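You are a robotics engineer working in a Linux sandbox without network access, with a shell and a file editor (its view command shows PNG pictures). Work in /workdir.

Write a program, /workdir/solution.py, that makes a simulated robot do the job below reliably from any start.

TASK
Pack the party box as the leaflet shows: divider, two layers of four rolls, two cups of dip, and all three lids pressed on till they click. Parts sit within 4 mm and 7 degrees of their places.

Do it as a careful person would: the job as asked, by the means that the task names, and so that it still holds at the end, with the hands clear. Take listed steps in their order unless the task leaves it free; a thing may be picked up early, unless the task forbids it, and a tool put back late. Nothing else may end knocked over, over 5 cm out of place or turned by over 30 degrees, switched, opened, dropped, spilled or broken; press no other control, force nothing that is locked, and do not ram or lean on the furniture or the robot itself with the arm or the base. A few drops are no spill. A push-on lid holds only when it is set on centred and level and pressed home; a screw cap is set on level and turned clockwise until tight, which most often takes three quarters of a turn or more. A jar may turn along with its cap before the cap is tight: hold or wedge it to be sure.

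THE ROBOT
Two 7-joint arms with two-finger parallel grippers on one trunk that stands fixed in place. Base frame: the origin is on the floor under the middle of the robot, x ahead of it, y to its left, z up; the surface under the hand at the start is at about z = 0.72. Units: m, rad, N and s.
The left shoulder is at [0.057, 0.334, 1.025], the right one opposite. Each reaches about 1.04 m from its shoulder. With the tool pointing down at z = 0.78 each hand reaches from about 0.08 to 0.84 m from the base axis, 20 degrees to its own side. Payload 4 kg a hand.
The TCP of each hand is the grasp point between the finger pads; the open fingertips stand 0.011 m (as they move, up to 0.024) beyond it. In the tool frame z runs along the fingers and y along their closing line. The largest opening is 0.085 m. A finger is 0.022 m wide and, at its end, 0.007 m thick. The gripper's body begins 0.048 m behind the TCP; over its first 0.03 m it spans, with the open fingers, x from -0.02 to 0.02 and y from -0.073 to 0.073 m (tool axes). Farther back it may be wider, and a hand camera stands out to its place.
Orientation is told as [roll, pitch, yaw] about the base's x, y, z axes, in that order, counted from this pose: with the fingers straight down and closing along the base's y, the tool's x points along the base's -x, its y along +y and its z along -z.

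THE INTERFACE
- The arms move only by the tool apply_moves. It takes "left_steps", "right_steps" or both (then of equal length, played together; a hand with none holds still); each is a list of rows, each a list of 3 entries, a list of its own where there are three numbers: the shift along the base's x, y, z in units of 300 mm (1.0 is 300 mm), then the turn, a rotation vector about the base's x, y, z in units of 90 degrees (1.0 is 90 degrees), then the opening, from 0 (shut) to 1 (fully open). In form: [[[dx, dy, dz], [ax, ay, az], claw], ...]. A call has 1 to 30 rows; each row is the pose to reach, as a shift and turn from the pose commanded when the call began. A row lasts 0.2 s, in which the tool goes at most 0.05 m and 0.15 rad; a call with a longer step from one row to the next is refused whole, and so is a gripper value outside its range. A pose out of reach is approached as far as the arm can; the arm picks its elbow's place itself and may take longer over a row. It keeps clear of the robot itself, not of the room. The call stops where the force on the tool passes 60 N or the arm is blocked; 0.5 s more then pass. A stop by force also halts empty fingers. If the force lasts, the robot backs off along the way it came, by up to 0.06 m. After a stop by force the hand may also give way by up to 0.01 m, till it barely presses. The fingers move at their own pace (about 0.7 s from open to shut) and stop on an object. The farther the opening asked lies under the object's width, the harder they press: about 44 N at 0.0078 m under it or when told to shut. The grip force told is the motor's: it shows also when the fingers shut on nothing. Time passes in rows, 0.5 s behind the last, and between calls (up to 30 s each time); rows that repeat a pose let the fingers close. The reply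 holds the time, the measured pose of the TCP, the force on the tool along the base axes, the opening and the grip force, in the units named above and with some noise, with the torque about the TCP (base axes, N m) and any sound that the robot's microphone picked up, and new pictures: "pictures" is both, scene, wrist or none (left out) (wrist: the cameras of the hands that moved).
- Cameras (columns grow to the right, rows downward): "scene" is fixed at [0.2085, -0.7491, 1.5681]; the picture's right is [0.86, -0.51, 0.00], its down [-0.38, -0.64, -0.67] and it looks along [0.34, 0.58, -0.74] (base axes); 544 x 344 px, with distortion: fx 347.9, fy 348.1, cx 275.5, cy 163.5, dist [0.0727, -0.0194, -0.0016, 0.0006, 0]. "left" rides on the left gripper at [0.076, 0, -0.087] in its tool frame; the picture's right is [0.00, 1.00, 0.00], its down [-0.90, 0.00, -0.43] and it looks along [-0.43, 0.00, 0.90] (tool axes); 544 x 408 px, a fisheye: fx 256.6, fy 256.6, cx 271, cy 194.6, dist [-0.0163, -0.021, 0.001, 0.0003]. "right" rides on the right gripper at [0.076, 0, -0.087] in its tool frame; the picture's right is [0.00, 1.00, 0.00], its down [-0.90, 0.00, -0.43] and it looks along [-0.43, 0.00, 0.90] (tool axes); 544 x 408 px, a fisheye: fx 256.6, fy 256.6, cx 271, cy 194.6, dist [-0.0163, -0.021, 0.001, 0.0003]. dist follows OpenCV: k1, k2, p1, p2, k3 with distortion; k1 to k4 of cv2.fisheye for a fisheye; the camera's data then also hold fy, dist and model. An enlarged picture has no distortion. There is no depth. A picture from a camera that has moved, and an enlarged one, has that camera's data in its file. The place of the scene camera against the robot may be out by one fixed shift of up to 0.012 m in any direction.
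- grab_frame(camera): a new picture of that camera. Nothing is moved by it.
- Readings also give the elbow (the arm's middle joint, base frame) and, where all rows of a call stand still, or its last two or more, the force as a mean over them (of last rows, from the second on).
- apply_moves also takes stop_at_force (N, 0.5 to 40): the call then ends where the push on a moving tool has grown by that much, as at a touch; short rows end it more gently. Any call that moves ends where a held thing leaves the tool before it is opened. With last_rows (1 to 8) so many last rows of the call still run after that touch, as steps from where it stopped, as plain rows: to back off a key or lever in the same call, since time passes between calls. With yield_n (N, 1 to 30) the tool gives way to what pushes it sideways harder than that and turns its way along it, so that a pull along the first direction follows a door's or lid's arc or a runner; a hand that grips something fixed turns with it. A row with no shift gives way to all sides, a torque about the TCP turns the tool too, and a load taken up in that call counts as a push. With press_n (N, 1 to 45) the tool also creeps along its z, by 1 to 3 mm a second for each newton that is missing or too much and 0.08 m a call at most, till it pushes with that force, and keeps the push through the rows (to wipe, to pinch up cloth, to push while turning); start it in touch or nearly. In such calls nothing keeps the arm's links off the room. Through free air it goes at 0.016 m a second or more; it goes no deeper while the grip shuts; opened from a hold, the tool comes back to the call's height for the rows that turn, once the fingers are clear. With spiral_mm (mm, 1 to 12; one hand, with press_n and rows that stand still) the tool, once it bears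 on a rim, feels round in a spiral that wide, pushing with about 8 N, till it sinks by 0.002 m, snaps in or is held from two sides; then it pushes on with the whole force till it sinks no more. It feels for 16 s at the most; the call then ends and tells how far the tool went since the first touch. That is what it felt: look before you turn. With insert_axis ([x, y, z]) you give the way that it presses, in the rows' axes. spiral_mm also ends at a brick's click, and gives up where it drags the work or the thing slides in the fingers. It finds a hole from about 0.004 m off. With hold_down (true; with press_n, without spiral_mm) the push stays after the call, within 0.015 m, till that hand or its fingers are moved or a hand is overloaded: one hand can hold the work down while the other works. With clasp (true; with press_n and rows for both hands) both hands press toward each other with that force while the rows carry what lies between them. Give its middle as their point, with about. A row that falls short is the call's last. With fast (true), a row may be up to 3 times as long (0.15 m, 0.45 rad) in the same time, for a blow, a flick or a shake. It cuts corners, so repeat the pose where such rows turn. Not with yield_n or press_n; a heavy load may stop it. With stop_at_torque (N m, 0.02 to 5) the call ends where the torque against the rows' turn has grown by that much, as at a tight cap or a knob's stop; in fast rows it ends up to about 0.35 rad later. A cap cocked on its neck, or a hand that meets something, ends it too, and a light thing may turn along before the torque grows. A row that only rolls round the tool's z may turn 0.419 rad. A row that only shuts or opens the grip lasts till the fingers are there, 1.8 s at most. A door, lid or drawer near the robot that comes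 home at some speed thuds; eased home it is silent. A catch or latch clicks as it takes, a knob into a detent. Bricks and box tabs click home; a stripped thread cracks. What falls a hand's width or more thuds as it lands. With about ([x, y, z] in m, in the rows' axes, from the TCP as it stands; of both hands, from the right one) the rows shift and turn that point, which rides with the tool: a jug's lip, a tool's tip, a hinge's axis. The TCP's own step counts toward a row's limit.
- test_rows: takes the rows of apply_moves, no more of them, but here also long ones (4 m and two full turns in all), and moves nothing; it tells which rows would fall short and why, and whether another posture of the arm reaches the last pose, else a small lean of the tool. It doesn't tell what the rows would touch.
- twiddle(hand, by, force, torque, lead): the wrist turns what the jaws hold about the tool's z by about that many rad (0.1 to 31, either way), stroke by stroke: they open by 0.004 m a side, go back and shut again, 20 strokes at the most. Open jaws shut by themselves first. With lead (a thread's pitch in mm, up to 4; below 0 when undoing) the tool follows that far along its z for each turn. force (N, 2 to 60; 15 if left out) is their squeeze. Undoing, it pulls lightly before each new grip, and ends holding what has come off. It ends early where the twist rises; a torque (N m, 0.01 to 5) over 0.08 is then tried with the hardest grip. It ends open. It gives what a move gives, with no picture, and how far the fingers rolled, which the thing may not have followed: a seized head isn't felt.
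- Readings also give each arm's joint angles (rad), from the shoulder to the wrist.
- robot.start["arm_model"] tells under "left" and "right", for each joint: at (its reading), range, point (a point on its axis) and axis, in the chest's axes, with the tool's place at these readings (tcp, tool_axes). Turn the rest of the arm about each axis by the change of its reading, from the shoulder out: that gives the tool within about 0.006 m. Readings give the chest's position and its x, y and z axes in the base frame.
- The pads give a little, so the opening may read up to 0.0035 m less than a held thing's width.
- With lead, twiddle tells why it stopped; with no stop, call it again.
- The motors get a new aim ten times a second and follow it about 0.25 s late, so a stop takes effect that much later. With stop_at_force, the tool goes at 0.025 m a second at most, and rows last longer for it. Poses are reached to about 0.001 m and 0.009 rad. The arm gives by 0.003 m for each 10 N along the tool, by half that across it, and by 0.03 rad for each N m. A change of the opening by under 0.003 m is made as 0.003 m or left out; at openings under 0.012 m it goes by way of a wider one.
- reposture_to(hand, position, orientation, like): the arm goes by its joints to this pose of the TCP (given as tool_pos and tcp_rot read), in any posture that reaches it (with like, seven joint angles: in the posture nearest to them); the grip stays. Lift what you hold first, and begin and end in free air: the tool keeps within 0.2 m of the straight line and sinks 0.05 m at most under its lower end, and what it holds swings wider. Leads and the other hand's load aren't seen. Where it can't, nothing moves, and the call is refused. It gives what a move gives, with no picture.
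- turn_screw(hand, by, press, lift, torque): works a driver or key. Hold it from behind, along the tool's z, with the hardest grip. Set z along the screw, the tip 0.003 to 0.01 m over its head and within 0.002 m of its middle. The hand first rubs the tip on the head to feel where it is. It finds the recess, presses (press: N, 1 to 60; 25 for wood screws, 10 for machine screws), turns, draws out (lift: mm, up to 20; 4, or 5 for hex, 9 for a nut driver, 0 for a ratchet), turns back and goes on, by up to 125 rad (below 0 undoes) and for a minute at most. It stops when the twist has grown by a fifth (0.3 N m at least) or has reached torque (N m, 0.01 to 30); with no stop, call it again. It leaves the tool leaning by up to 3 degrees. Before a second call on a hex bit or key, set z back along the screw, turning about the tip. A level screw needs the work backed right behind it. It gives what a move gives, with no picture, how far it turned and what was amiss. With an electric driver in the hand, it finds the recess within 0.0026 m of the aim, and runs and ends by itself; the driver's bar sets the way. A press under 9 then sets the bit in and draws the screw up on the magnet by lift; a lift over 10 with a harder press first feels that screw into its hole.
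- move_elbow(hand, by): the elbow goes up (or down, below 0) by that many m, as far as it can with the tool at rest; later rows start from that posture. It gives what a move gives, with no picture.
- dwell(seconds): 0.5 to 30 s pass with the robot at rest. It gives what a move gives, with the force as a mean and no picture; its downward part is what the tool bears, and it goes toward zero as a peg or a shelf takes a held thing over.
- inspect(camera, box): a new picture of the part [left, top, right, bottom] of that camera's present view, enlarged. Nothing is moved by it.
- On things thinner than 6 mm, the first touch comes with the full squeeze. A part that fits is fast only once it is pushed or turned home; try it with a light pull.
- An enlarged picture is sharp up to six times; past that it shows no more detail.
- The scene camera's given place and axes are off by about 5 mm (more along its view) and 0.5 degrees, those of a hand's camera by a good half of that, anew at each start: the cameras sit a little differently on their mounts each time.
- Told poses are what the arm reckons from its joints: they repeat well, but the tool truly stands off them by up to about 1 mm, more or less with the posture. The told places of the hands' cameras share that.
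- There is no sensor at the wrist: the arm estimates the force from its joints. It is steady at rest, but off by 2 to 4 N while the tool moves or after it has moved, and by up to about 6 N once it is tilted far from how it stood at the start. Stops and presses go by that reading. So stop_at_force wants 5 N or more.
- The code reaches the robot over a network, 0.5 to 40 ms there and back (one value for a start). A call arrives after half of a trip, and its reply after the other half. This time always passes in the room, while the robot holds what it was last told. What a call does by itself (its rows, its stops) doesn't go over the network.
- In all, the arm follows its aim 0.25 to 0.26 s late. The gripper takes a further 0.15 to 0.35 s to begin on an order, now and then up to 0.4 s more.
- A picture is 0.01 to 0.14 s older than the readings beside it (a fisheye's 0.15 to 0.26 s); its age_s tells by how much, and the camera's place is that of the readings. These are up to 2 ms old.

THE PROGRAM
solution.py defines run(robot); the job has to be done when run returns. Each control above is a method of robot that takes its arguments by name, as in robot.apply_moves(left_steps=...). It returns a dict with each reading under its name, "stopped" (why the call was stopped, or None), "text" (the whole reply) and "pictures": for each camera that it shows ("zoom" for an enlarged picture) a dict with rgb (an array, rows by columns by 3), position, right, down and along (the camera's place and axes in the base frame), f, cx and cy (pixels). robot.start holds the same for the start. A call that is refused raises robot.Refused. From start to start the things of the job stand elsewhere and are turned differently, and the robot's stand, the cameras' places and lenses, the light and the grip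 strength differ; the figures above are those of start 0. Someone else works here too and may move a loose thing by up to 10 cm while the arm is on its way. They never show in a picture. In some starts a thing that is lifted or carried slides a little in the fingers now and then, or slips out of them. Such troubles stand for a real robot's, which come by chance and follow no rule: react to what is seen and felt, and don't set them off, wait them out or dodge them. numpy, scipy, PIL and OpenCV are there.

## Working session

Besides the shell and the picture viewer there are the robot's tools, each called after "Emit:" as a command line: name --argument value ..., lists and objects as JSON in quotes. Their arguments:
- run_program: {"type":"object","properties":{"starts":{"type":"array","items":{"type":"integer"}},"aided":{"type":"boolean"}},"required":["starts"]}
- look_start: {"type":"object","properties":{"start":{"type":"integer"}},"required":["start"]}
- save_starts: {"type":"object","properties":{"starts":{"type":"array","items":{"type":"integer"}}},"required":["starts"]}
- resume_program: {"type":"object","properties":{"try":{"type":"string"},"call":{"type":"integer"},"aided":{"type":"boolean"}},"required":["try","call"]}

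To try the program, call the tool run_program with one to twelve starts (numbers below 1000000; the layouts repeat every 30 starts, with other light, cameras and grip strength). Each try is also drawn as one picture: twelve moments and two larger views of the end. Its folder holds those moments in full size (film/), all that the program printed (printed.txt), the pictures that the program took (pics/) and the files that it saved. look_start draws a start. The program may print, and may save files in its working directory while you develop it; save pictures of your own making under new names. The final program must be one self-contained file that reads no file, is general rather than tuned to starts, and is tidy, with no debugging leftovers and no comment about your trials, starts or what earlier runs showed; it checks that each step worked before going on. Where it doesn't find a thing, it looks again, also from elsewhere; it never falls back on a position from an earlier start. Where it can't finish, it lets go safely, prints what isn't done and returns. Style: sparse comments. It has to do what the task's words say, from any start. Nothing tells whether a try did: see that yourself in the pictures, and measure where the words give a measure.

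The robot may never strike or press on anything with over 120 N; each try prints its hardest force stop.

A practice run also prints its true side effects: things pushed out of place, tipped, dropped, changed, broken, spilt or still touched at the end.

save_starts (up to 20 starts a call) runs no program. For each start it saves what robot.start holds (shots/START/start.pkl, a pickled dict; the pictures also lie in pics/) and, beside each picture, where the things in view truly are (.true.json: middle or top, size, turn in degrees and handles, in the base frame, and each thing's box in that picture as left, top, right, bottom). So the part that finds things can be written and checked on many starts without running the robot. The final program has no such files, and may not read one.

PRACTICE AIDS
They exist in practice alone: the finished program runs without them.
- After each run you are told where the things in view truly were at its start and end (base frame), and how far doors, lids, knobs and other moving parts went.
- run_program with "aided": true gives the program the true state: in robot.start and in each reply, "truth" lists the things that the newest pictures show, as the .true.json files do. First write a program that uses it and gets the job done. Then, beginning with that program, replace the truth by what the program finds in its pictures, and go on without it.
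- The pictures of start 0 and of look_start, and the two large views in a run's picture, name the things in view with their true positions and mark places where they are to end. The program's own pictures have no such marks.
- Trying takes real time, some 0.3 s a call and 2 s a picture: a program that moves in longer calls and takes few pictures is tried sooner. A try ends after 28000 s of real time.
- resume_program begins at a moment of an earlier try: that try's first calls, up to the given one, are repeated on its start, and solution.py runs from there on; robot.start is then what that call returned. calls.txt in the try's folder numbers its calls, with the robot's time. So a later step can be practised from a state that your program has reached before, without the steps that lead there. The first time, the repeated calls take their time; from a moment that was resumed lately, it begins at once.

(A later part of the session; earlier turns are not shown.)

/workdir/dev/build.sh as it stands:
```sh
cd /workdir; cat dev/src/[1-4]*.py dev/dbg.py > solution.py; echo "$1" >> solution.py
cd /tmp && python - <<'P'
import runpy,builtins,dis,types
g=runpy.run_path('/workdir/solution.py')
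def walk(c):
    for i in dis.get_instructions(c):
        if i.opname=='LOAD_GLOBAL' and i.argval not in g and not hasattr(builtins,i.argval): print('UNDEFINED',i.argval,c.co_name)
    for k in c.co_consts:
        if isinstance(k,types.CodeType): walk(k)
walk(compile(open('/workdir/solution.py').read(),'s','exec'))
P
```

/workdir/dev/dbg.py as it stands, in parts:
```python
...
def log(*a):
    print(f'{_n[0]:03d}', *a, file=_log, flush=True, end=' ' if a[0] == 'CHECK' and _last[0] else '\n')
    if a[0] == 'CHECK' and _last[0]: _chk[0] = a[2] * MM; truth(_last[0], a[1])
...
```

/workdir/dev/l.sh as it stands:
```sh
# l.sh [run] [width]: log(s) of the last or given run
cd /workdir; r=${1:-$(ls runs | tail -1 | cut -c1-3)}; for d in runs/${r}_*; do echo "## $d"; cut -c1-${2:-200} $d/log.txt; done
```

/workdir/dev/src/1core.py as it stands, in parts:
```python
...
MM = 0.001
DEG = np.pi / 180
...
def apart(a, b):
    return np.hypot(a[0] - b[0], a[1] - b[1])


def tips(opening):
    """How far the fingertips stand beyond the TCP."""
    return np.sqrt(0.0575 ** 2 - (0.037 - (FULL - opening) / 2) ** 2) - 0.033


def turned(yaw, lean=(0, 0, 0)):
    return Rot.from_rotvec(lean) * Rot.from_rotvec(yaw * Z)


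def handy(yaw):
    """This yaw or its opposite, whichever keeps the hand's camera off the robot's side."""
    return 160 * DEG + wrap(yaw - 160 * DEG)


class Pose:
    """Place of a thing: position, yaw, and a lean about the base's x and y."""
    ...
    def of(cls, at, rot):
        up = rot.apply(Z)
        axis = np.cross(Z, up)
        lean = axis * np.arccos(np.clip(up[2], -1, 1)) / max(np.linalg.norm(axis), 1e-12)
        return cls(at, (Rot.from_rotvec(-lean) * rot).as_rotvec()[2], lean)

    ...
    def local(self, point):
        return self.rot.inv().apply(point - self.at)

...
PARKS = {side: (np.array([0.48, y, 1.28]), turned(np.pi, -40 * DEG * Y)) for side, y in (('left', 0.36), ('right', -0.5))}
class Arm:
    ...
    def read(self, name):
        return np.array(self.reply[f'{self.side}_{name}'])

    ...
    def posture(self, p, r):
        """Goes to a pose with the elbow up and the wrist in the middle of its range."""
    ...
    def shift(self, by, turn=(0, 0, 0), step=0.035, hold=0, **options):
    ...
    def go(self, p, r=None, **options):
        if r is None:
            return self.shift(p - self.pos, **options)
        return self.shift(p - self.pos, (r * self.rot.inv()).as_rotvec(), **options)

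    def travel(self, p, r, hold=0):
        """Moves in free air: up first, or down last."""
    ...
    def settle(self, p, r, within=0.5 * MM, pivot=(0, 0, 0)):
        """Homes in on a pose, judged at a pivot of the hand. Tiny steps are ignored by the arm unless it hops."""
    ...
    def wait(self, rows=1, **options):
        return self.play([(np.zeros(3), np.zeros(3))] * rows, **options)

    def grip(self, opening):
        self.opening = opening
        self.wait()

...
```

```bash
cd /workdir; for r in 030 031 032 033 034 035; do for d in runs/${r}_*; do echo "## $d"; head -c 900 $d/log.txt 2>/dev/null | tail -n +8 | cut -c1-160; tail -n 6 $d/log.txt | cut -c1-200; break; done; done
```

```text
## runs/030_start0
left_torque: [-0.13, -0.08, -0.11]
left_gripper_width: 0.0125
left_gripper_force: 15.5
left_joint angles: [0.208, 0.869, -0.171, 1.562, 0.187, 0.728, -0.466]
left_elbow: [0.375, 0.2691, 1.297]
right_tool_pos: [0.4803, -0.5004, 1.2803]
right_tcp_rot: [-0.004, 0.691, -3.142]
right_wrist_force: [0.5, 1.6, -0.7]
right_mean force: [0.51, 1.63, -0.73]
right_torque: [-0.28, -0.01, -0.1]
right_gripper_width: 0.024
right_gripper_force: 0.0
right_joint angles: [-0.744, -0.056, -0.077, 1.389, -0.435, 1.262, 0.684]
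right_elbow: [0.039, -0.318, 1.4452]
left joints allow a turn about the tool's z of: [4.189, -3.491]
chest position: [-0.0, -0
000 air 34:34.5/0.1(0.9) 26:26.5/0.0(1.3) 22:22.5/0.0(1.1) 18.7:18.5/0.1(1.3) 18.7:18.5/0.1(0.7)
000 air 34:34.5/0.1(1.3) 26:26.5/0.0(1.1) 22:22.5/0.0(1.0) 18.7:18.5/0.0(1.2) 18.7:18.5/0.0(0.7)
000 air 34:34.5/0.1(1.1) 26:26.5/0.1(1.2) 22:22.5/0.1(0.9) 18.7:18.5/0.0(1.2) 18.7:18.5/0.2(0.7)
000 air 34:34.5/0.1(1.2) 26:26.5/0.1(0.9) 22:22.5/0.0(1.1) 18.7:18.5/0.1(1.2) 18.7:18.5/0.0(0.8)
000 air 34:34.5/0.1(1.1) 26:26.5/0.0(1.1) 22:22.5/0.1(0.9) 18.7:18.5/0.0(1.3) 18.7:18.5/0.1(0.7)
000 air 34:34.5/0.1(1.1) 26:26.5/0.2(1.1) 22:22.5/0.1(0.9) 18.7:18.5/0.1(1.3) 18.7:18.5/0.0(0.7)
## runs/031_start0
000 24:23.5/0.0 34:33.5/0.0 26:25.5/0.1 22:21.5/0.1 18.7:18.7/0.2
000 34:33.5/0.0 26:25.5/0.0 21.5:21.5/0.1 18.7:18.7/0.0
000 34:33.5/0.0 26:25.5/0.0 21:20.8/0.0 18.7:17.5/0.0
000 34:33.5/0.1 26:25.5/0.1 18.2:17.5/0.0
000 34:33.5/0.1 26:25.5/0.0 17.7:17.5/0.1
000 34:33.5/0.0 18.7:18.7/0.0
000 34:33.5/0.0 26:25.5/0.1 17.2:16.8/0.1
000 34:33.5/0.1 26:25.5/0.2 16.7:16.8/0.0
000 34:33.5/0.0 26:25.5/0.1 16.2:16.0/0.0
000 34:34.0/0.1 26:26.0/0.1 15.7:16.0/0.6
000 34:34.0/0.0 26:26.0/0.0 22:22.0/0.0 19.5:18.7/0.1
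000 34:34.0/0.0 26:26.0/0.2 20.5:20.8/0.1 17.3:16.8/0.1
000 34:34.0/0.
000 34:33.5/0.0 26:25.5/0.1 16.2:16.0/0.0
000 34:34.0/0.1 26:26.0/0.1 15.7:16.0/0.6
000 34:34.0/0.0 26:26.0/0.0 22:22.0/0.0 19.5:18.7/0.1
000 34:34.0/0.0 26:26.0/0.2 20.5:20.8/0.1 17.3:16.8/0.1
000 34:34.0/0.2 26:26.0/0.1 20:20.0/0.0 17:16.8/0.0
000 34:34.0/0.1 26:26.0/0.0 19.5:20.0/0.1 19:20.0/0.0 18.5:20.0/0.0 18:16.8/0.0
## runs/032_start0
## runs/033_start0
000 34:34.5/0.0(1.20) 26:26.5/0.1(0.90) 19.2:14.7/0.0(1.20) 19.2:18.7/0.0(0.50)
000 next [0.5593 0.2756 0.754 ]
000 34:34.0/0.0(0.80) 26:26.0/0.1(0.90) 19.2:19.2/0.9(1.20) 19.2:19.2/1.2(0.70)
000 34:34.0/0.1(1.20) 26:26.0/0.1(1.10) 19.2:19.5/0.8(1.20) 19.2:19.5/0.7(0.70)
000 34:34.5/0.1(1.10) 26:26.5/0.1(1.00) 18.7:18.7/1.5(1.20) 18.7:19.2/2.0(0.70)
000 34:33.5/0.0(1.1
000 34:34.0/0.1(0.70) 26:26.0/0.2(1.20) 18.2:18.7/2.2(1.20) 18.2:18.7/1.7(0.70)
000 34:34.5/0.1(1.10) 26:26.5/0.1(1.20) 18.2:17.5/4.2(1.20) 18.2:17.5/4.3(0.70)
000 34:34.0/0.0(1.10) 26:26.0/0.0(1.20) 17.7:16.5/6.4(1.20) 17.7:27.5/0.0(0.60)
000 34:34.0/0.1(1.20) 26:26.0/0.1(1.10) 17.7:17.3/3.6(1.20) 17.7:17.3/3.5(0.70)
000 34:33.5/0.1(1.20) 26:25.5/0.0(0.90) 17.2:17.5/2.6(1.20) 17.2:17.5/2.6(0.70)
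000 34:34.5/0.1(1.20) 26:26.5/0.1(1.10) 17.2:18.0/1.2(1.20) 17.2:18.0/1.9(1.20)
## runs/034_start0
000 20.2 20.0/0.3 20.0/0.8 20.5/0.9 20.5/0.7 20.5/0.0 20.5/0.4 20.5/0.3 20.8/0.3 20.8/0.0 20.8/0.1 20.0/0.2 20.0/0.4 20.5/0.7 20.5/0.0 20.5/0.3 20.5/0.6 20.5/0.4 20.8/0.5 20.8/0.7 20.8/0.1 20.0/0.4 20
000 20 20.5/0.8 20.5/0.8 19.5/0.4 20.0/0.6 20.0/0.7 20.0/0.9 20.5/0.3 20.5/0.3 20.5/0.1 20.5/0.8 20.5/0.6 20.0/0.4 20.0/0.9 20.0/0.4 20.0/0.4 20.5/0.4 20.5/0.2 20.5/0.3 20.5/0.0 20.5/0.5 20.0/0.7 20.0
000 19.8 20.0/0.4 19.5/0.1 CRUSH 19.5/1.0 20.0/0.9 20.0/0.8 20.0/0.5 20.5/0.2 20.5/0.3 20.5/0.4 19.5/0.2 CRUSH 20.0/1.6 20.0/0.9 20.0/0.1 20.0/1.0 20.5/0.3 20.5/0.6 20.5/0.2 19.5/0.6 20.0/0.4 20.0/0.7
000 19.6 19.5/0.8 20.0/0.4 20.0/0.2 20.0/0.7 20.0/0.6 20.5/0.1 19.5/1.0 19.5/0.9 20.0/0.7 20.0/0.6 20.0/0.4 18.5/2.8 20.5/0.6 19.5/1.0 19.5/0.5 20.0/0.6 20.0/0.3 18.5/2.8 20.5/0.3 19.5/0.9 19.5/0.4 20
000 19.4 19.5/0.9 19.2/0.0 CRUSH 19.5/0.6 19.5/1.0 16.0/25.5 CRUSH 19.5/1.1 19.5/0.8 18.5/2.3 19.2/1.0 19.5/1.7 19.5/0.4 18.5/2.1 19.5/0.4 19.5/0.9 20.0/1.0 18.0/2.3 19.2/1.0 19.5/0.9 19.5/0.8 15.2/22
## runs/035_start0
016 W 19.3 0 18.7/0.1>19.2/2.4 F4.9 dz3.9 z-60 t36 0.0 | 18.7/0.1>18.7/0.1 F0.9 dz9.1 STOP z-61 t35 0.0 | 18.7/0.0>19.5/2.7 F4.9 dz2.7 z-61 t35 0.0 | 19.2/0.1>19.5/2.0 F4.6 dz3.5 z-61 t35 0.1 | 19.2/0
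032 W 19.3 1.0 18.7/0.1>18.7/0.4 F2.2 dz5.9 STOP z-60 t0 0.1 | 18.7/0.1>19.2/1.4 F-1.7 dz2.9 STOP z-2 t36 0.7 | 19.2/0.0>19.2/0.6 F-0.5 dz6.9 STOP z-60 t0 0.0 | 19.2/0.0>20.0/2.8 F4.9 dz1.7 z-3 t2 1.2
048 W 18.5 0 18.5/0.1>18.5/1.3 F2.5 dz5.1 STOP z-60 t36 0.1 | 18.5/0.0>18.5/0.1 F1.5 dz10.1 STOP z-61 t70 0.2 | 18.5/0.0>18.5/0.4 F2.5 dz7.8 STOP z-62 t39 0.1 | 18.5/0.1>18.7/0.2 F-0.9 dz8.3 STOP z-62
064 D 20.1 0 >20.0/0.5 F-1.0 dz0.0 z0 t1 0.7 | >20.5/0.7 F-0.9 dz-0.4 z-1 t0 0.3 | >20.5/0.6 F-1.6 dz-0.3 z0 t4 0.9 | >20.5/0.2 F-1.2 dz-0.1 z-1 t0 0.9 | >20.5/0.4 F0.0 dz0.2 z-1 t2 0.7 | >20.5/0.2 F0
080 W 19.3 1.8 19.5/0.0>20.0/1.7 F6.3 dz5.0 z-60 t36 0.0 | 18.7/0.0>19.2/2.2 F2.2 dz2.7 z-6 t38 1.2 | 18.7/0.0>19.2/0.5 F2.5 dz8.6 STOP z-60 t36 0.1 | 19.2/0.1>19.2/0.6 F2.5 dz7.7 STOP z-60 t0 0.1 | 1
096 W 17.5 0 17.3/0.1>18.5/3.8 F6.3 dz3.9 z-8 t1 1.9 | 17.5/0.1>18.5/2.5 F6.1 dz4.5 z-60 t0 0.1 | 16.8/0.0>17.5/2.5 F4.5 dz3.5 z-9 t69 1.7 | 17.5/0.2>18.0/2.9 F4.0 dz3.9 z-60 t36 0.1 | 17.5/0.0>17.5/0
```

```bash
cd /workdir; cat > /tmp/exp.py <<'E'
def true_roll(arm):
    t = arm.robot.grab_frame(camera=arm.side)['truth']; h = Pose.of(arm.pos, arm.rot)
    t = min([x for x in t if 'roll' in x['name']], key=lambda x: np.linalg.norm(np.array(x['centre']) - h.at))
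    return t
def state(arm):
    t = true_roll(arm); c = Pose.of(arm.pos, arm.rot).local(np.array(t['centre'])) / MM
    return f"w{arm.width*1e3:.1f}/{arm.squeeze} z{c[2]:.1f} t{t['tilt']} s{t['size'][1]*1e3:.0f}"
def run(robot):
    arm = Arm(robot, 'left'); other = Arm(robot, 'right'); other.posture(*PARKS['right'])
    arm.posture(np.array([0.42, 0.2, 1.0]), turned(np.pi))
    rolls = [x for x in robot.start['truth'] if 'roll' in x['name']]
    seen = []
    for x in rolls:
        if all(apart(x['centre'], y['centre']) > 0.01 for y in seen): seen.append(x)
    for x, kw in zip(seen, (dict(by=-0.1, force=3, lead=-1), dict(by=0.1, force=3, lead=-1), dict(by=-0.1, force=2, lead=-4), dict(by=-0.3, force=3, lead=-1), dict(by=0.1, force=3))):
        r = turned(handy(x['yaw'] * DEG)); p = np.array(x['centre']) + (tips(0.02) - 8 * MM) * Z
        arm.opening = 0.028; arm.travel(p + 0.02 * Z, r); arm.go(p, r, step=0.005); arm.settle(p, r)
        try: arm.reply = robot.twiddle(hand='left', **kw)
        except robot.Refused as e: log(kw, e); continue
        log(kw, [l for l in arm.reply['text'].split('\n') if not l.startswith(('left', 'right', 'chest'))], arm.pos - p, state(arm))
        arm.opening = arm.width
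        arm.shift(0.03 * Z, step=0.015); out = [state(arm)]
        for i in range(3): arm.wait(10); out.append(state(arm))
        log(out)
        arm.go(p + MM * Z, step=0.01); arm.grip(0.032); arm.shift(0.05 * Z)
E
bash dev/build.sh "$(cat /tmp/exp.py)"
```

```text
(no output)
```

Emit:
run_program --starts '[2]' --aided true

```text
start 2: the program ran to its end; ended at 130 s after 95 calls; force stops 0; side effects: pb roll0 broken; pb roll1 broken; pb roll2 broken; pb roll3 broken; pb roll4 broken; picture: runs/041_start2/film.png
truly, at the start (base frame, m): party box middle [0.435, -0.13, 0.751], turned -90.0 degrees; divider middle [0.355, -0.537, 0.751], turned -90.0 degrees; fluted liner middle [0.518, -0.345, 0.737], turned -90.0 degrees; fried party roll middle [0.519, 0.276, 0.734], turned -1.0 degrees; fried party roll middle [0.518, 0.221, 0.734], turned -1.0 degrees; fried party roll middle [0.517, 0.166, 0.734], turned -1.0 degrees; fried party roll middle [0.515, 0.111, 0.734], turned -1.0 degrees; fluted liner middle [0.518, -0.495, 0.737], turned -90.0 degrees; fried party roll middle [0.412, 0.279, 0.734], turned -1.0 degrees; fried party roll middle [0.411, 0.224, 0.734], turned -1.0 degrees; fried party roll middle [0.41, 0.169, 0.734], turned -1.0 degrees; fried party roll middle [0.408, 0.114, 0.734], turned -1.0 degrees; dip cup middle [0.32, 0.275, 0.742], turned -91.0 degrees; dip cup middle [0.318, 0.202, 0.742], turned -91.0 degrees; cup lid middle [0.317, 0.129, 0.728], turned -91.0 degrees; cup lid middle [0.315, 0.056, 0.728], turned -91.0 degrees
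truly, at the end (base frame, m): party box middle [0.435, -0.13, 0.751], turned -90.0 degrees; divider middle [0.355, -0.537, 0.751], turned -90.0 degrees; fluted liner middle [0.518, -0.345, 0.737], turned -90.0 degrees; fried party roll middle [0.519, 0.276, 0.734], turned 5.0 degrees; fried party roll middle [0.518, 0.221, 0.734], turned -7.0 degrees; fried party roll middle [0.516, 0.166, 0.734], turned 4.0 degrees; fried party roll middle [0.514, 0.11, 0.734], turned 16.0 degrees; fluted liner middle [0.518, -0.495, 0.737], turned -90.0 degrees; fried party roll middle [0.412, 0.278, 0.734], turned -7.0 degrees; fried party roll middle [0.411, 0.224, 0.734], turned -1.0 degrees; fried party roll middle [0.41, 0.169, 0.734], turned -1.0 degrees; fried party roll middle [0.408, 0.114, 0.734], turned -1.0 degrees; dip cup middle [0.32, 0.275, 0.742], turned -91.0 degrees; dip cup middle [0.318, 0.202, 0.742], turned -91.0 degrees; cup lid middle [0.317, 0.129, 0.728], turned -91.0 degrees; cup lid middle [0.315, 0.056, 0.728], turned -91.0 degrees
```

```bash
cd /workdir; bash dev/l.sh "" 700
```

```text
## runs/041_start2
000 {'by': -0.1, 'force': 3, 'lead': -1} ['clock: 23.6', 'fingers rolled: -0.105', 'strokes: 1'] [0.         0.0004     0.00046478] w12.8/0.0 z-16.8 t0 s21
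000 ['w12.8/0.1 z-46.9 t0 s21', 'w12.8/0.1 z-46.6 t0 s21', 'w12.8/0.2 z-46.6 t0 s21', 'w12.8/0.0 z-46.6 t0 s21']
000 {'by': 0.1, 'force': 3, 'lead': -1} ['clock: 52.1', 'fingers rolled: 0.105', 'strokes: 1'] [ 0.0002     -0.0001     -0.00013522] w12.8/0.1 z-16.2 t0 s21
000 ['w12.8/0.0 z-45.3 t0 s21', 'w12.8/0.1 z-45.4 t0 s21', 'w12.8/0.1 z-45.4 t0 s21', 'w12.8/0.0 z-45.4 t0 s21']
000 {'by': -0.1, 'force': 2, 'lead': -4} ['clock: 74.2', 'fingers rolled: -0.105', 'strokes: 1'] [-0.0001      0.0008      0.00036478] w12.8/0.1 z-16.7 t0 s21
000 ['w12.8/0.1 z-47.0 t0 s21', 'w12.8/0.0 z-46.3 t0 s21', 'w12.8/0.0 z-46.3 t0 s21', 'w12.8/0.1 z-46.3 t0 s21']
000 {'by': -0.3, 'force': 3, 'lead': -1} ['clock: 96.0', 'fingers rolled: -0.297', 'strokes: 1'] [-0.0006     -0.0006      0.00016478] w12.8/0.0 z-16.5 t1 s21
000 ['w12.8/0.0 z-47.4 t1 s21', 'w12.8/0.0 z-47.0 t1 s21', 'w12.8/0.0 z-47.0 t1 s21', 'w12.8/0.1 z-47.0 t1 s21']
000 {'by': 0.1, 'force': 3} ['clock: 118.0', 'fingers rolled: 0.105', 'strokes: 1'] [ 0.0003     -0.0001      0.00006478] w12.8/0.1 z-16.4 t0 s21
000 ['w12.8/0.1 z-47.3 t0 s21', 'w12.8/0.1 z-46.8 t0 s21', 'w12.8/0.1 z-46.8 t0 s21', 'w12.8/0.0 z-46.8 t0 s21']
```

```bash
cd /workdir; cat runs/034_start0/log.txt; tail -n 25 runs/034_start0/solution.py; cut -c1-140 runs/033_start0/log.txt; head -30 runs/031_start0/log.txt
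```

```text
000 20.2 20.0/0.3 20.0/0.8 20.5/0.9 20.5/0.7 20.5/0.0 20.5/0.4 20.5/0.3 20.8/0.3 20.8/0.0 20.8/0.1 20.0/0.2 20.0/0.4 20.5/0.7 20.5/0.0 20.5/0.3 20.5/0.6 20.5/0.4 20.8/0.5 20.8/0.7 20.8/0.1 20.0/0.4 20.0/0.4 20.0/0.0 20.5/0.7 20.5/0.6
000 20 20.5/0.8 20.5/0.8 19.5/0.4 20.0/0.6 20.0/0.7 20.0/0.9 20.5/0.3 20.5/0.3 20.5/0.1 20.5/0.8 20.5/0.6 20.0/0.4 20.0/0.9 20.0/0.4 20.0/0.4 20.5/0.4 20.5/0.2 20.5/0.3 20.5/0.0 20.5/0.5 20.0/0.7 20.0/0.5 20.0/0.5 20.0/0.2 20.5/0.3 20.5/0.2 20.5/0.3 20.5/0.0 20.5/0.2 20.0/0.9 20.0/0.7 20.0/0.4 20.0/0.4 20.5/0.7 20.5/0.1 20.5/0.7 20.5/0.7 20.5/0.2 20.0/0.6 20.0/0.1
000 19.8 20.0/0.4 19.5/0.1 CRUSH 19.5/1.0 20.0/0.9 20.0/0.8 20.0/0.5 20.5/0.2 20.5/0.3 20.5/0.4 19.5/0.2 CRUSH 20.0/1.6 20.0/0.9 20.0/0.1 20.0/1.0 20.5/0.3 20.5/0.6 20.5/0.2 19.5/0.6 20.0/0.4 20.0/0.7 20.0/0.5 20.0/0.1 20.5/0.5 20.5/0.3 19.5/0.8 20.0/0.7 20.0/0.7 20.0/0.4 20.0/0.4 20.5/0.7 20.5/0.4 20.5/0.2 19.5/0.5 20.0/0.3 20.0/0.9 20.0/0.9 20.0/0.1 20.5/0.4 20.5/0.7 20.5/0.4
000 19.6 19.5/0.8 20.0/0.4 20.0/0.2 20.0/0.7 20.0/0.6 20.5/0.1 19.5/1.0 19.5/0.9 20.0/0.7 20.0/0.6 20.0/0.4 18.5/2.8 20.5/0.6 19.5/1.0 19.5/0.5 20.0/0.6 20.0/0.3 18.5/2.8 20.5/0.3 19.5/0.9 19.5/0.4 20.0/0.5 20.0/0.0 18.5/1.6 19.5/0.9 19.5/0.6 20.0/0.4 20.0/0.7 20.0/0.6 18.5/2.6 20.0/0.5 20.5/0.7 19.5/0.9 19.5/1.0 20.0/0.3 20.0/0.9 20.0/0.8 18.5/2.1 20.5/0.7 19.5/1.2
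000 19.4 19.5/0.9 19.2/0.0 CRUSH 19.5/0.6 19.5/1.0 16.0/25.5 CRUSH 19.5/1.1 19.5/0.8 18.5/2.3 19.2/1.0 19.5/1.7 19.5/0.4 18.5/2.1 19.5/0.4 19.5/0.9 20.0/1.0 18.0/2.3 19.2/1.0 19.5/0.9 19.5/0.8 15.2/22.6 CRUSH 19.5/1.1 19.5/0.1 CRUSH
    o = self.robot.grab_frame(camera=self.side); v = View(o['pictures'][self.side], self); _last[0] = o.get('truth'); keep(v, self, self.side[0]); return v
Arm.view = _view
_zoom = Arm.zoom
def _z(self, wide, points):
    v = _zoom(self, wide, points); keep(v, self, self.side[0] + 'z'); return v
Arm.zoom = _z
SKIP = ()
def skip(name): return any(name.startswith(s) for s in SKIP)
def run(robot):
    a=Arm(robot,'left'); r=a.rot; a.opening=.034; rng=np.random.default_rng(0)
    rolls=[(559.3,221.2),(559.3,276),(666.2,166.4),(666.3,221.3),(666.3,276.3)]
    def g(w):
        a.opening=w*MM; a.wait(); return f"{a.width*1e3:.1f}/{a.squeeze:.1f}"
    def nxt():
        a.opening=.034; a.shift(.04*Z); x,y=rolls.pop(0); p=np.array([x,y,753.8])*MM
        a.go(p+.04*Z,r); a.go(p,r,step=.01); a.settle(p,r)
    for w,n in ((20.2,25),(20,40),(19.8,40),(19.6,40),(19.4,30)):
        out=[]
        for i in range(n):
            g(rng.uniform(24.5,28)); out.append(g(w))
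            if a.width<.0165 or (a.width<.0199 and a.squeeze<.3):
                out.append('CRUSH')
                if not rolls: log(w,*out); return
                nxt()
        log(w,*out)
000 26:25.5/0.0(1.10) 22:21.5/0.1(1.20) 18.7:12.5/15.6(1.20) 18.7:18.5/0.1(0.80) 18.7:18.5/0.1(0.70)
000 next [0.5596 0.2209 0.7543]
000 34:34.5/0.1(0.70) 26:26.5/0.0(1.10) 20.5:20.8/0.3(1.20) 20.5:20.8/0.4(0.80)
000 34:33.5/0.0(0.90) 26:25.5/0.0(1.10) 20:20.0/1.0(1.20) 20:20.0/0.6(0.80)
000 34:33.5/0.0(1.10) 26:25.5/0.0(1.10) 19.6:20.0/0.5(1.20) 19.6:20.0/0.8(0.70)
000 34:34.0/0.0(1.20) 26:26.0/0.1(1.10) 19.2:19.2/1.5(1.20) 19.2:19.2/1.2(0.70)
000 34:34.0/0.2(1.20) 26:26.0/0.0(1.10) 19.2:19.5/1.0(1.20) 19.2:19.5/0.7(0.70)
000 34:34.5/0.0(1.20) 26:26.5/0.1(0.90) 19.2:14.7/0.0(1.20) 19.2:18.7/0.0(0.50)
000 next [0.5593 0.2756 0.754 ]
000 34:34.0/0.0(0.80) 26:26.0/0.1(0.90) 19.2:19.2/0.9(1.20) 19.2:19.2/1.2(0.70)
000 34:34.0/0.1(1.20) 26:26.0/0.1(1.10) 19.2:19.5/0.8(1.20) 19.2:19.5/0.7(0.70)
000 34:34.5/0.1(1.10) 26:26.5/0.1(1.00) 18.7:18.7/1.5(1.20) 18.7:19.2/2.0(0.70)
000 34:33.5/0.0(1.10) 26:25.5/0.1(1.20) 18.7:12.5/16.1(1.20) 18.7:18.5/0.1(0.80)
000 next [0.666  0.1668 0.7541]
000 34:34.5/0.0(0.70) 26:26.5/0.0(1.20) 18.7:18.7/1.8(1.20) 18.7:18.7/1.4(0.70)
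000 34:33.5/0.0(1.30) 26:25.5/0.1(1.00) 18.7:19.2/1.8(1.20) 18.7:19.2/1.1(0.70)
000 34:34.0/0.2(1.10) 26:26.0/0.0(1.20) 18.2:18.7/2.3(1.20) 18.2:18.7/2.0(0.70)
000 34:34.5/0.1(1.30) 26:26.5/0.0(1.20) 18.2:12.5/14.7(1.30) 18.2:18.0/0.1(0.60)
000 next [0.6663 0.2212 0.7537]
000 34:34.0/0.1(0.70) 26:26.0/0.2(1.20) 18.2:18.7/2.2(1.20) 18.2:18.7/1.7(0.70)
000 34:34.5/0.1(1.10) 26:26.5/0.1(1.20) 18.2:17.5/4.2(1.20) 18.2:17.5/4.3(0.70)
000 34:34.0/0.0(1.10) 26:26.0/0.0(1.20) 17.7:16.5/6.4(1.20) 17.7:27.5/0.0(0.60)
000 34:34.0/0.1(1.20) 26:26.0/0.1(1.10) 17.7:17.3/3.6(1.20) 17.7:17.3/3.5(0.70)
000 34:33.5/0.1(1.20) 26:25.5/0.0(0.90) 17.2:17.5/2.6(1.20) 17.2:17.5/2.6(0.70)
000 34:34.5/0.1(1.20) 26:26.5/0.1(1.10) 17.2:18.0/1.2(1.20) 17.2:18.0/1.9(1.20)
000 26:25.5/0.0 19.2:19.2/1.0
000 34:34.0/0.1 26:26.0/0.1 19.2:19.5/1.0
000 24:24.5/0.1 34:34.5/0.1 26:26.5/0.1 19.2:18.7/0.1
000 34:33.5/0.1 26:25.5/0.1 18.7:18.7/0.0
000 24:23.5/0.1 34:33.5/0.2 26:25.5/0.2 18.7:18.7/0.2
000 34:33.5/0.1 23:22.7/0.1 18.7:18.7/0.0
000 34:33.5/0.1 26:25.5/0.0 22:21.5/0.1 18.7:18.7/0.2
000 24:23.5/0.0 34:33.5/0.0 26:25.5/0.1 22:21.5/0.1 18.7:18.7/0.2
000 34:33.5/0.0 26:25.5/0.0 21.5:21.5/0.1 18.7:18.7/0.0
000 34:33.5/0.0 26:25.5/0.0 21:20.8/0.0 18.7:17.5/0.0
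000 34:33.5/0.1 26:25.5/0.1 18.2:17.5/0.0
000 34:33.5/0.1 26:25.5/0.0 17.7:17.5/0.1
000 34:33.5/0.0 18.7:18.7/0.0
000 34:33.5/0.0 26:25.5/0.1 17.2:16.8/0.1
000 34:33.5/0.1 26:25.5/0.2 16.7:16.8/0.0
000 34:33.5/0.0 26:25.5/0.1 16.2:16.0/0.0
000 34:34.0/0.1 26:26.0/0.1 15.7:16.0/0.6
000 34:34.0/0.0 26:26.0/0.0 22:22.0/0.0 19.5:18.7/0.1
000 34:34.0/0.0 26:26.0/0.2 20.5:20.8/0.1 17.3:16.8/0.1
000 34:34.0/0.2 26:26.0/0.1 20:20.0/0.0 17:16.8/0.0
000 34:34.0/0.1 26:26.0/0.0 19.5:20.0/0.1 19:20.0/0.0 18.5:20.0/0.0 18:16.8/0.0
```

```bash
cd /workdir; python - <<'E'
s=open('/tmp/exp.py').read()
s=s[:s.index('    for x, kw in zip(seen')]
open('/tmp/head.py','w').write(s+'''    home = [None]
    def nxt():
        arm.opening = 0.034
        if home[0]: arm.shift(0.04 * Z)
        if not seen: return False
        x = seen.pop(0); r = turned(handy(x['yaw'] * DEG)); p = np.array(x['centre']) + (tips(0.02) - 8.5 * MM) * Z
        arm.go(p + 0.04 * Z, r); arm.go(p, r, step=0.008); arm.settle(p, r); home[0] = p, r
        return True
    def g(w): arm.opening = w * MM; arm.wait()
    def force(n=4):
        f = []
        for i in range(n): arm.reply = robot.dwell(seconds=0.5); f.append(arm.squeeze)
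        return np.mean(f)
    nxt()
''')
open('/tmp/exp.py','w').write(open('/tmp/head.py').read()+'''
    for w in (20.15, 20.15, 19.8, 19.8, 19.6, 19.6, 19.3, 19.3, 18.7, 18.7, 18.2, 18.2, 17.7):
        g(26); g(w); w0 = arm.width; f = force(6)
        if f < 0.2 and w < 19.7: log(w, 'CRUSH', w0); nxt(); continue
        out = [state(arm)]
        arm.shift(0.012 * Z, step=0.012); out.append(state(arm))
        for i in range(4): arm.wait(8); out.append(state(arm))
        log(w, round(f, 2), round(force(6), 2), out)
        arm.go(home[0][0] + 8 * MM * Z, step=0.01); g(32); arm.go(*home[0]); arm.settle(*home[0])
''')
E
bash dev/build.sh "$(cat /tmp/exp.py)"
```

```text
(no output)
```

Emit:
run_program --starts '[2]' --aided true

```text
start 2: the program ran to its end; ended at 376 s after 388 calls; force stops 0; side effects: none; picture: runs/042_start2/film.png
truly, at the start (base frame, m): party box middle [0.435, -0.13, 0.751], turned -90.0 degrees; divider middle [0.355, -0.537, 0.751], turned -90.0 degrees; fluted liner middle [0.518, -0.345, 0.737], turned -90.0 degrees; fried party roll middle [0.519, 0.276, 0.734], turned -1.0 degrees; fried party roll middle [0.518, 0.221, 0.734], turned -1.0 degrees; fried party roll middle [0.517, 0.166, 0.734], turned -1.0 degrees; fried party roll middle [0.515, 0.111, 0.734], turned -1.0 degrees; fluted liner middle [0.518, -0.495, 0.737], turned -90.0 degrees; fried party roll middle [0.412, 0.279, 0.734], turned -1.0 degrees; fried party roll middle [0.411, 0.224, 0.734], turned -1.0 degrees; fried party roll middle [0.41, 0.169, 0.734], turned -1.0 degrees; fried party roll middle [0.408, 0.114, 0.734], turned -1.0 degrees; dip cup middle [0.32, 0.275, 0.742], turned -91.0 degrees; dip cup middle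 [0.318, 0.202, 0.742], turned -91.0 degrees; cup lid middle [0.317, 0.129, 0.728], turned -91.0 degrees; cup lid middle [0.315, 0.056, 0.728], turned -91.0 degrees
truly, at the end (base frame, m): party box middle [0.435, -0.13, 0.751], turned -90.0 degrees; divider middle [0.355, -0.537, 0.751], turned -90.0 degrees; fluted liner middle [0.518, -0.345, 0.737], turned -90.0 degrees; fried party roll middle [0.523, 0.276, 0.734], turned -2.0 degrees; fried party roll middle [0.518, 0.221, 0.734], turned -1.0 degrees; fried party roll middle [0.517, 0.166, 0.734], turned -1.0 degrees; fried party roll middle [0.515, 0.111, 0.734], turned -1.0 degrees; fluted liner middle [0.518, -0.495, 0.737], turned -90.0 degrees; fried party roll middle [0.412, 0.279, 0.734], turned -1.0 degrees; fried party roll middle [0.411, 0.224, 0.734], turned -1.0 degrees; fried party roll middle [0.41, 0.169, 0.734], turned -1.0 degrees; fried party roll middle [0.408, 0.114, 0.734], turned -1.0 degrees; dip cup middle [0.32, 0.275, 0.742], turned -91.0 degrees; dip cup middle [0.318, 0.202, 0.742], turned -91.0 degrees; cup lid middle [0.317, 0.129, 0.728], turned -91.0 degrees; cup lid middle [0.315, 0.056, 0.728], turned -91.0 degrees
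```

```bash
cd /workdir; bash dev/l.sh "" 700 | sed "s/ s21//g; s/'//g"
```

```text
## runs/042_start2
000 20.15 0.53 0.47 [w20.0/0.9 z-16.3 t0, w20.4/0.8 z-17.5 t0, w20.4/1.0 z-19.5 t1, w20.0/0.2 z-20.5 t0, w20.0/1.3 z-20.5 t0, w20.0/0.5 z-20.5 t0]
000 20.15 0.32 0.08 [w20.4/0.5 z-16.3 t1, w20.4/0.6 z-16.8 t2, w20.4/0.1 z-18.8 t8, w20.0/0.7 z-28.0 t4, w20.0/0.0 z-27.9 t4, w20.0/0.4 z-27.9 t4]
000 19.8 0.55 0.57 [w20.4/1.0 z-15.7 t0, w20.4/0.9 z-16.3 t0, w20.4/0.3 z-19.2 t1, w20.4/0.0 z-21.2 t1, w20.4/0.7 z-21.2 t1, w20.4/0.7 z-21.2 t1]
000 19.8 0.3 0.17 [w20.4/0.3 z-16.0 t0, w20.4/0.2 z-16.6 t0, w20.4/0.1 z-19.6 t1, w20.4/0.5 z-20.6 t1, w20.4/0.9 z-20.6 t2, w20.4/1.5 z-21.6 t2]
000 19.6 0.93 0.92 [w19.6/1.3 z-16.1 t0, w19.6/0.9 z-16.3 t0, w19.6/0.5 z-17.0 t0, w19.6/0.9 z-16.9 t0, w19.6/1.3 z-16.9 t0, w19.6/1.1 z-16.9 t0]
000 19.6 0.82 0.95 [w19.6/1.1 z-16.1 t0, w19.6/1.1 z-16.4 t0, w19.6/0.6 z-16.2 t0, w19.6/0.6 z-17.2 t1, w19.6/0.8 z-17.2 t1, w19.6/0.8 z-17.2 t1]
000 19.3 2.28 2.62 [w18.4/1.6 z-15.6 t0, w18.4/2.7 z-15.3 t0, w18.4/2.9 z-15.9 t0, w18.4/2.4 z-15.8 t0, w18.4/2.4 z-15.8 t0, w18.4/2.3 z-15.8 t0]
000 19.3 0.98 0.83 [w19.2/1.0 z-15.5 t0, w19.2/0.9 z-15.4 t0, w19.2/0.8 z-15.2 t0, w19.2/1.5 z-15.2 t0, w19.2/0.9 z-15.2 t0, w19.2/0.8 z-15.2 t0]
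000 18.7 1.83 1.87 [w18.8/2.0 z-16.0 t0, w18.8/1.7 z-15.8 t0, w18.8/1.2 z-16.3 t0, w18.8/1.9 z-16.3 t0, w18.8/1.7 z-16.3 t0, w18.8/1.4 z-16.3 t0]
000 18.7 1.3 1.13 [w19.2/0.9 z-15.8 t1, w19.2/1.3 z-15.5 t1, w19.2/1.4 z-15.5 t1, w19.2/1.4 z-15.5 t1, w19.2/1.1 z-15.5 t1, w19.2/0.7 z-15.5 t1]
000 18.2 1.47 1.45 [w18.4/1.4 z-16.1 t23, w18.4/2.0 z-15.4 t23, w18.4/1.8 z-15.4 t23, w18.4/1.4 z-15.4 t23, w18.4/1.6 z-15.4 t23, w18.4/2.3 z-15.4 t23]
000 18.2 2.62 2.58 [w18.4/2.4 z-15.7 t1, w18.4/2.5 z-15.9 t1, w18.0/2.5 z-16.0 t1, w18.0/2.7 z-16.0 t1, w18.0/2.7 z-16.0 t1, w18.4/2.8 z-16.0 t1]
000 17.7 2.9 2.95 [w18.0/2.8 z-16.0 t0, w18.0/3.0 z-16.5 t0, w18.0/3.0 z-16.4 t0, w18.0/2.9 z-16.4 t0, w18.0/3.1 z-16.4 t0, w18.0/2.8 z-16.4 t0]
```

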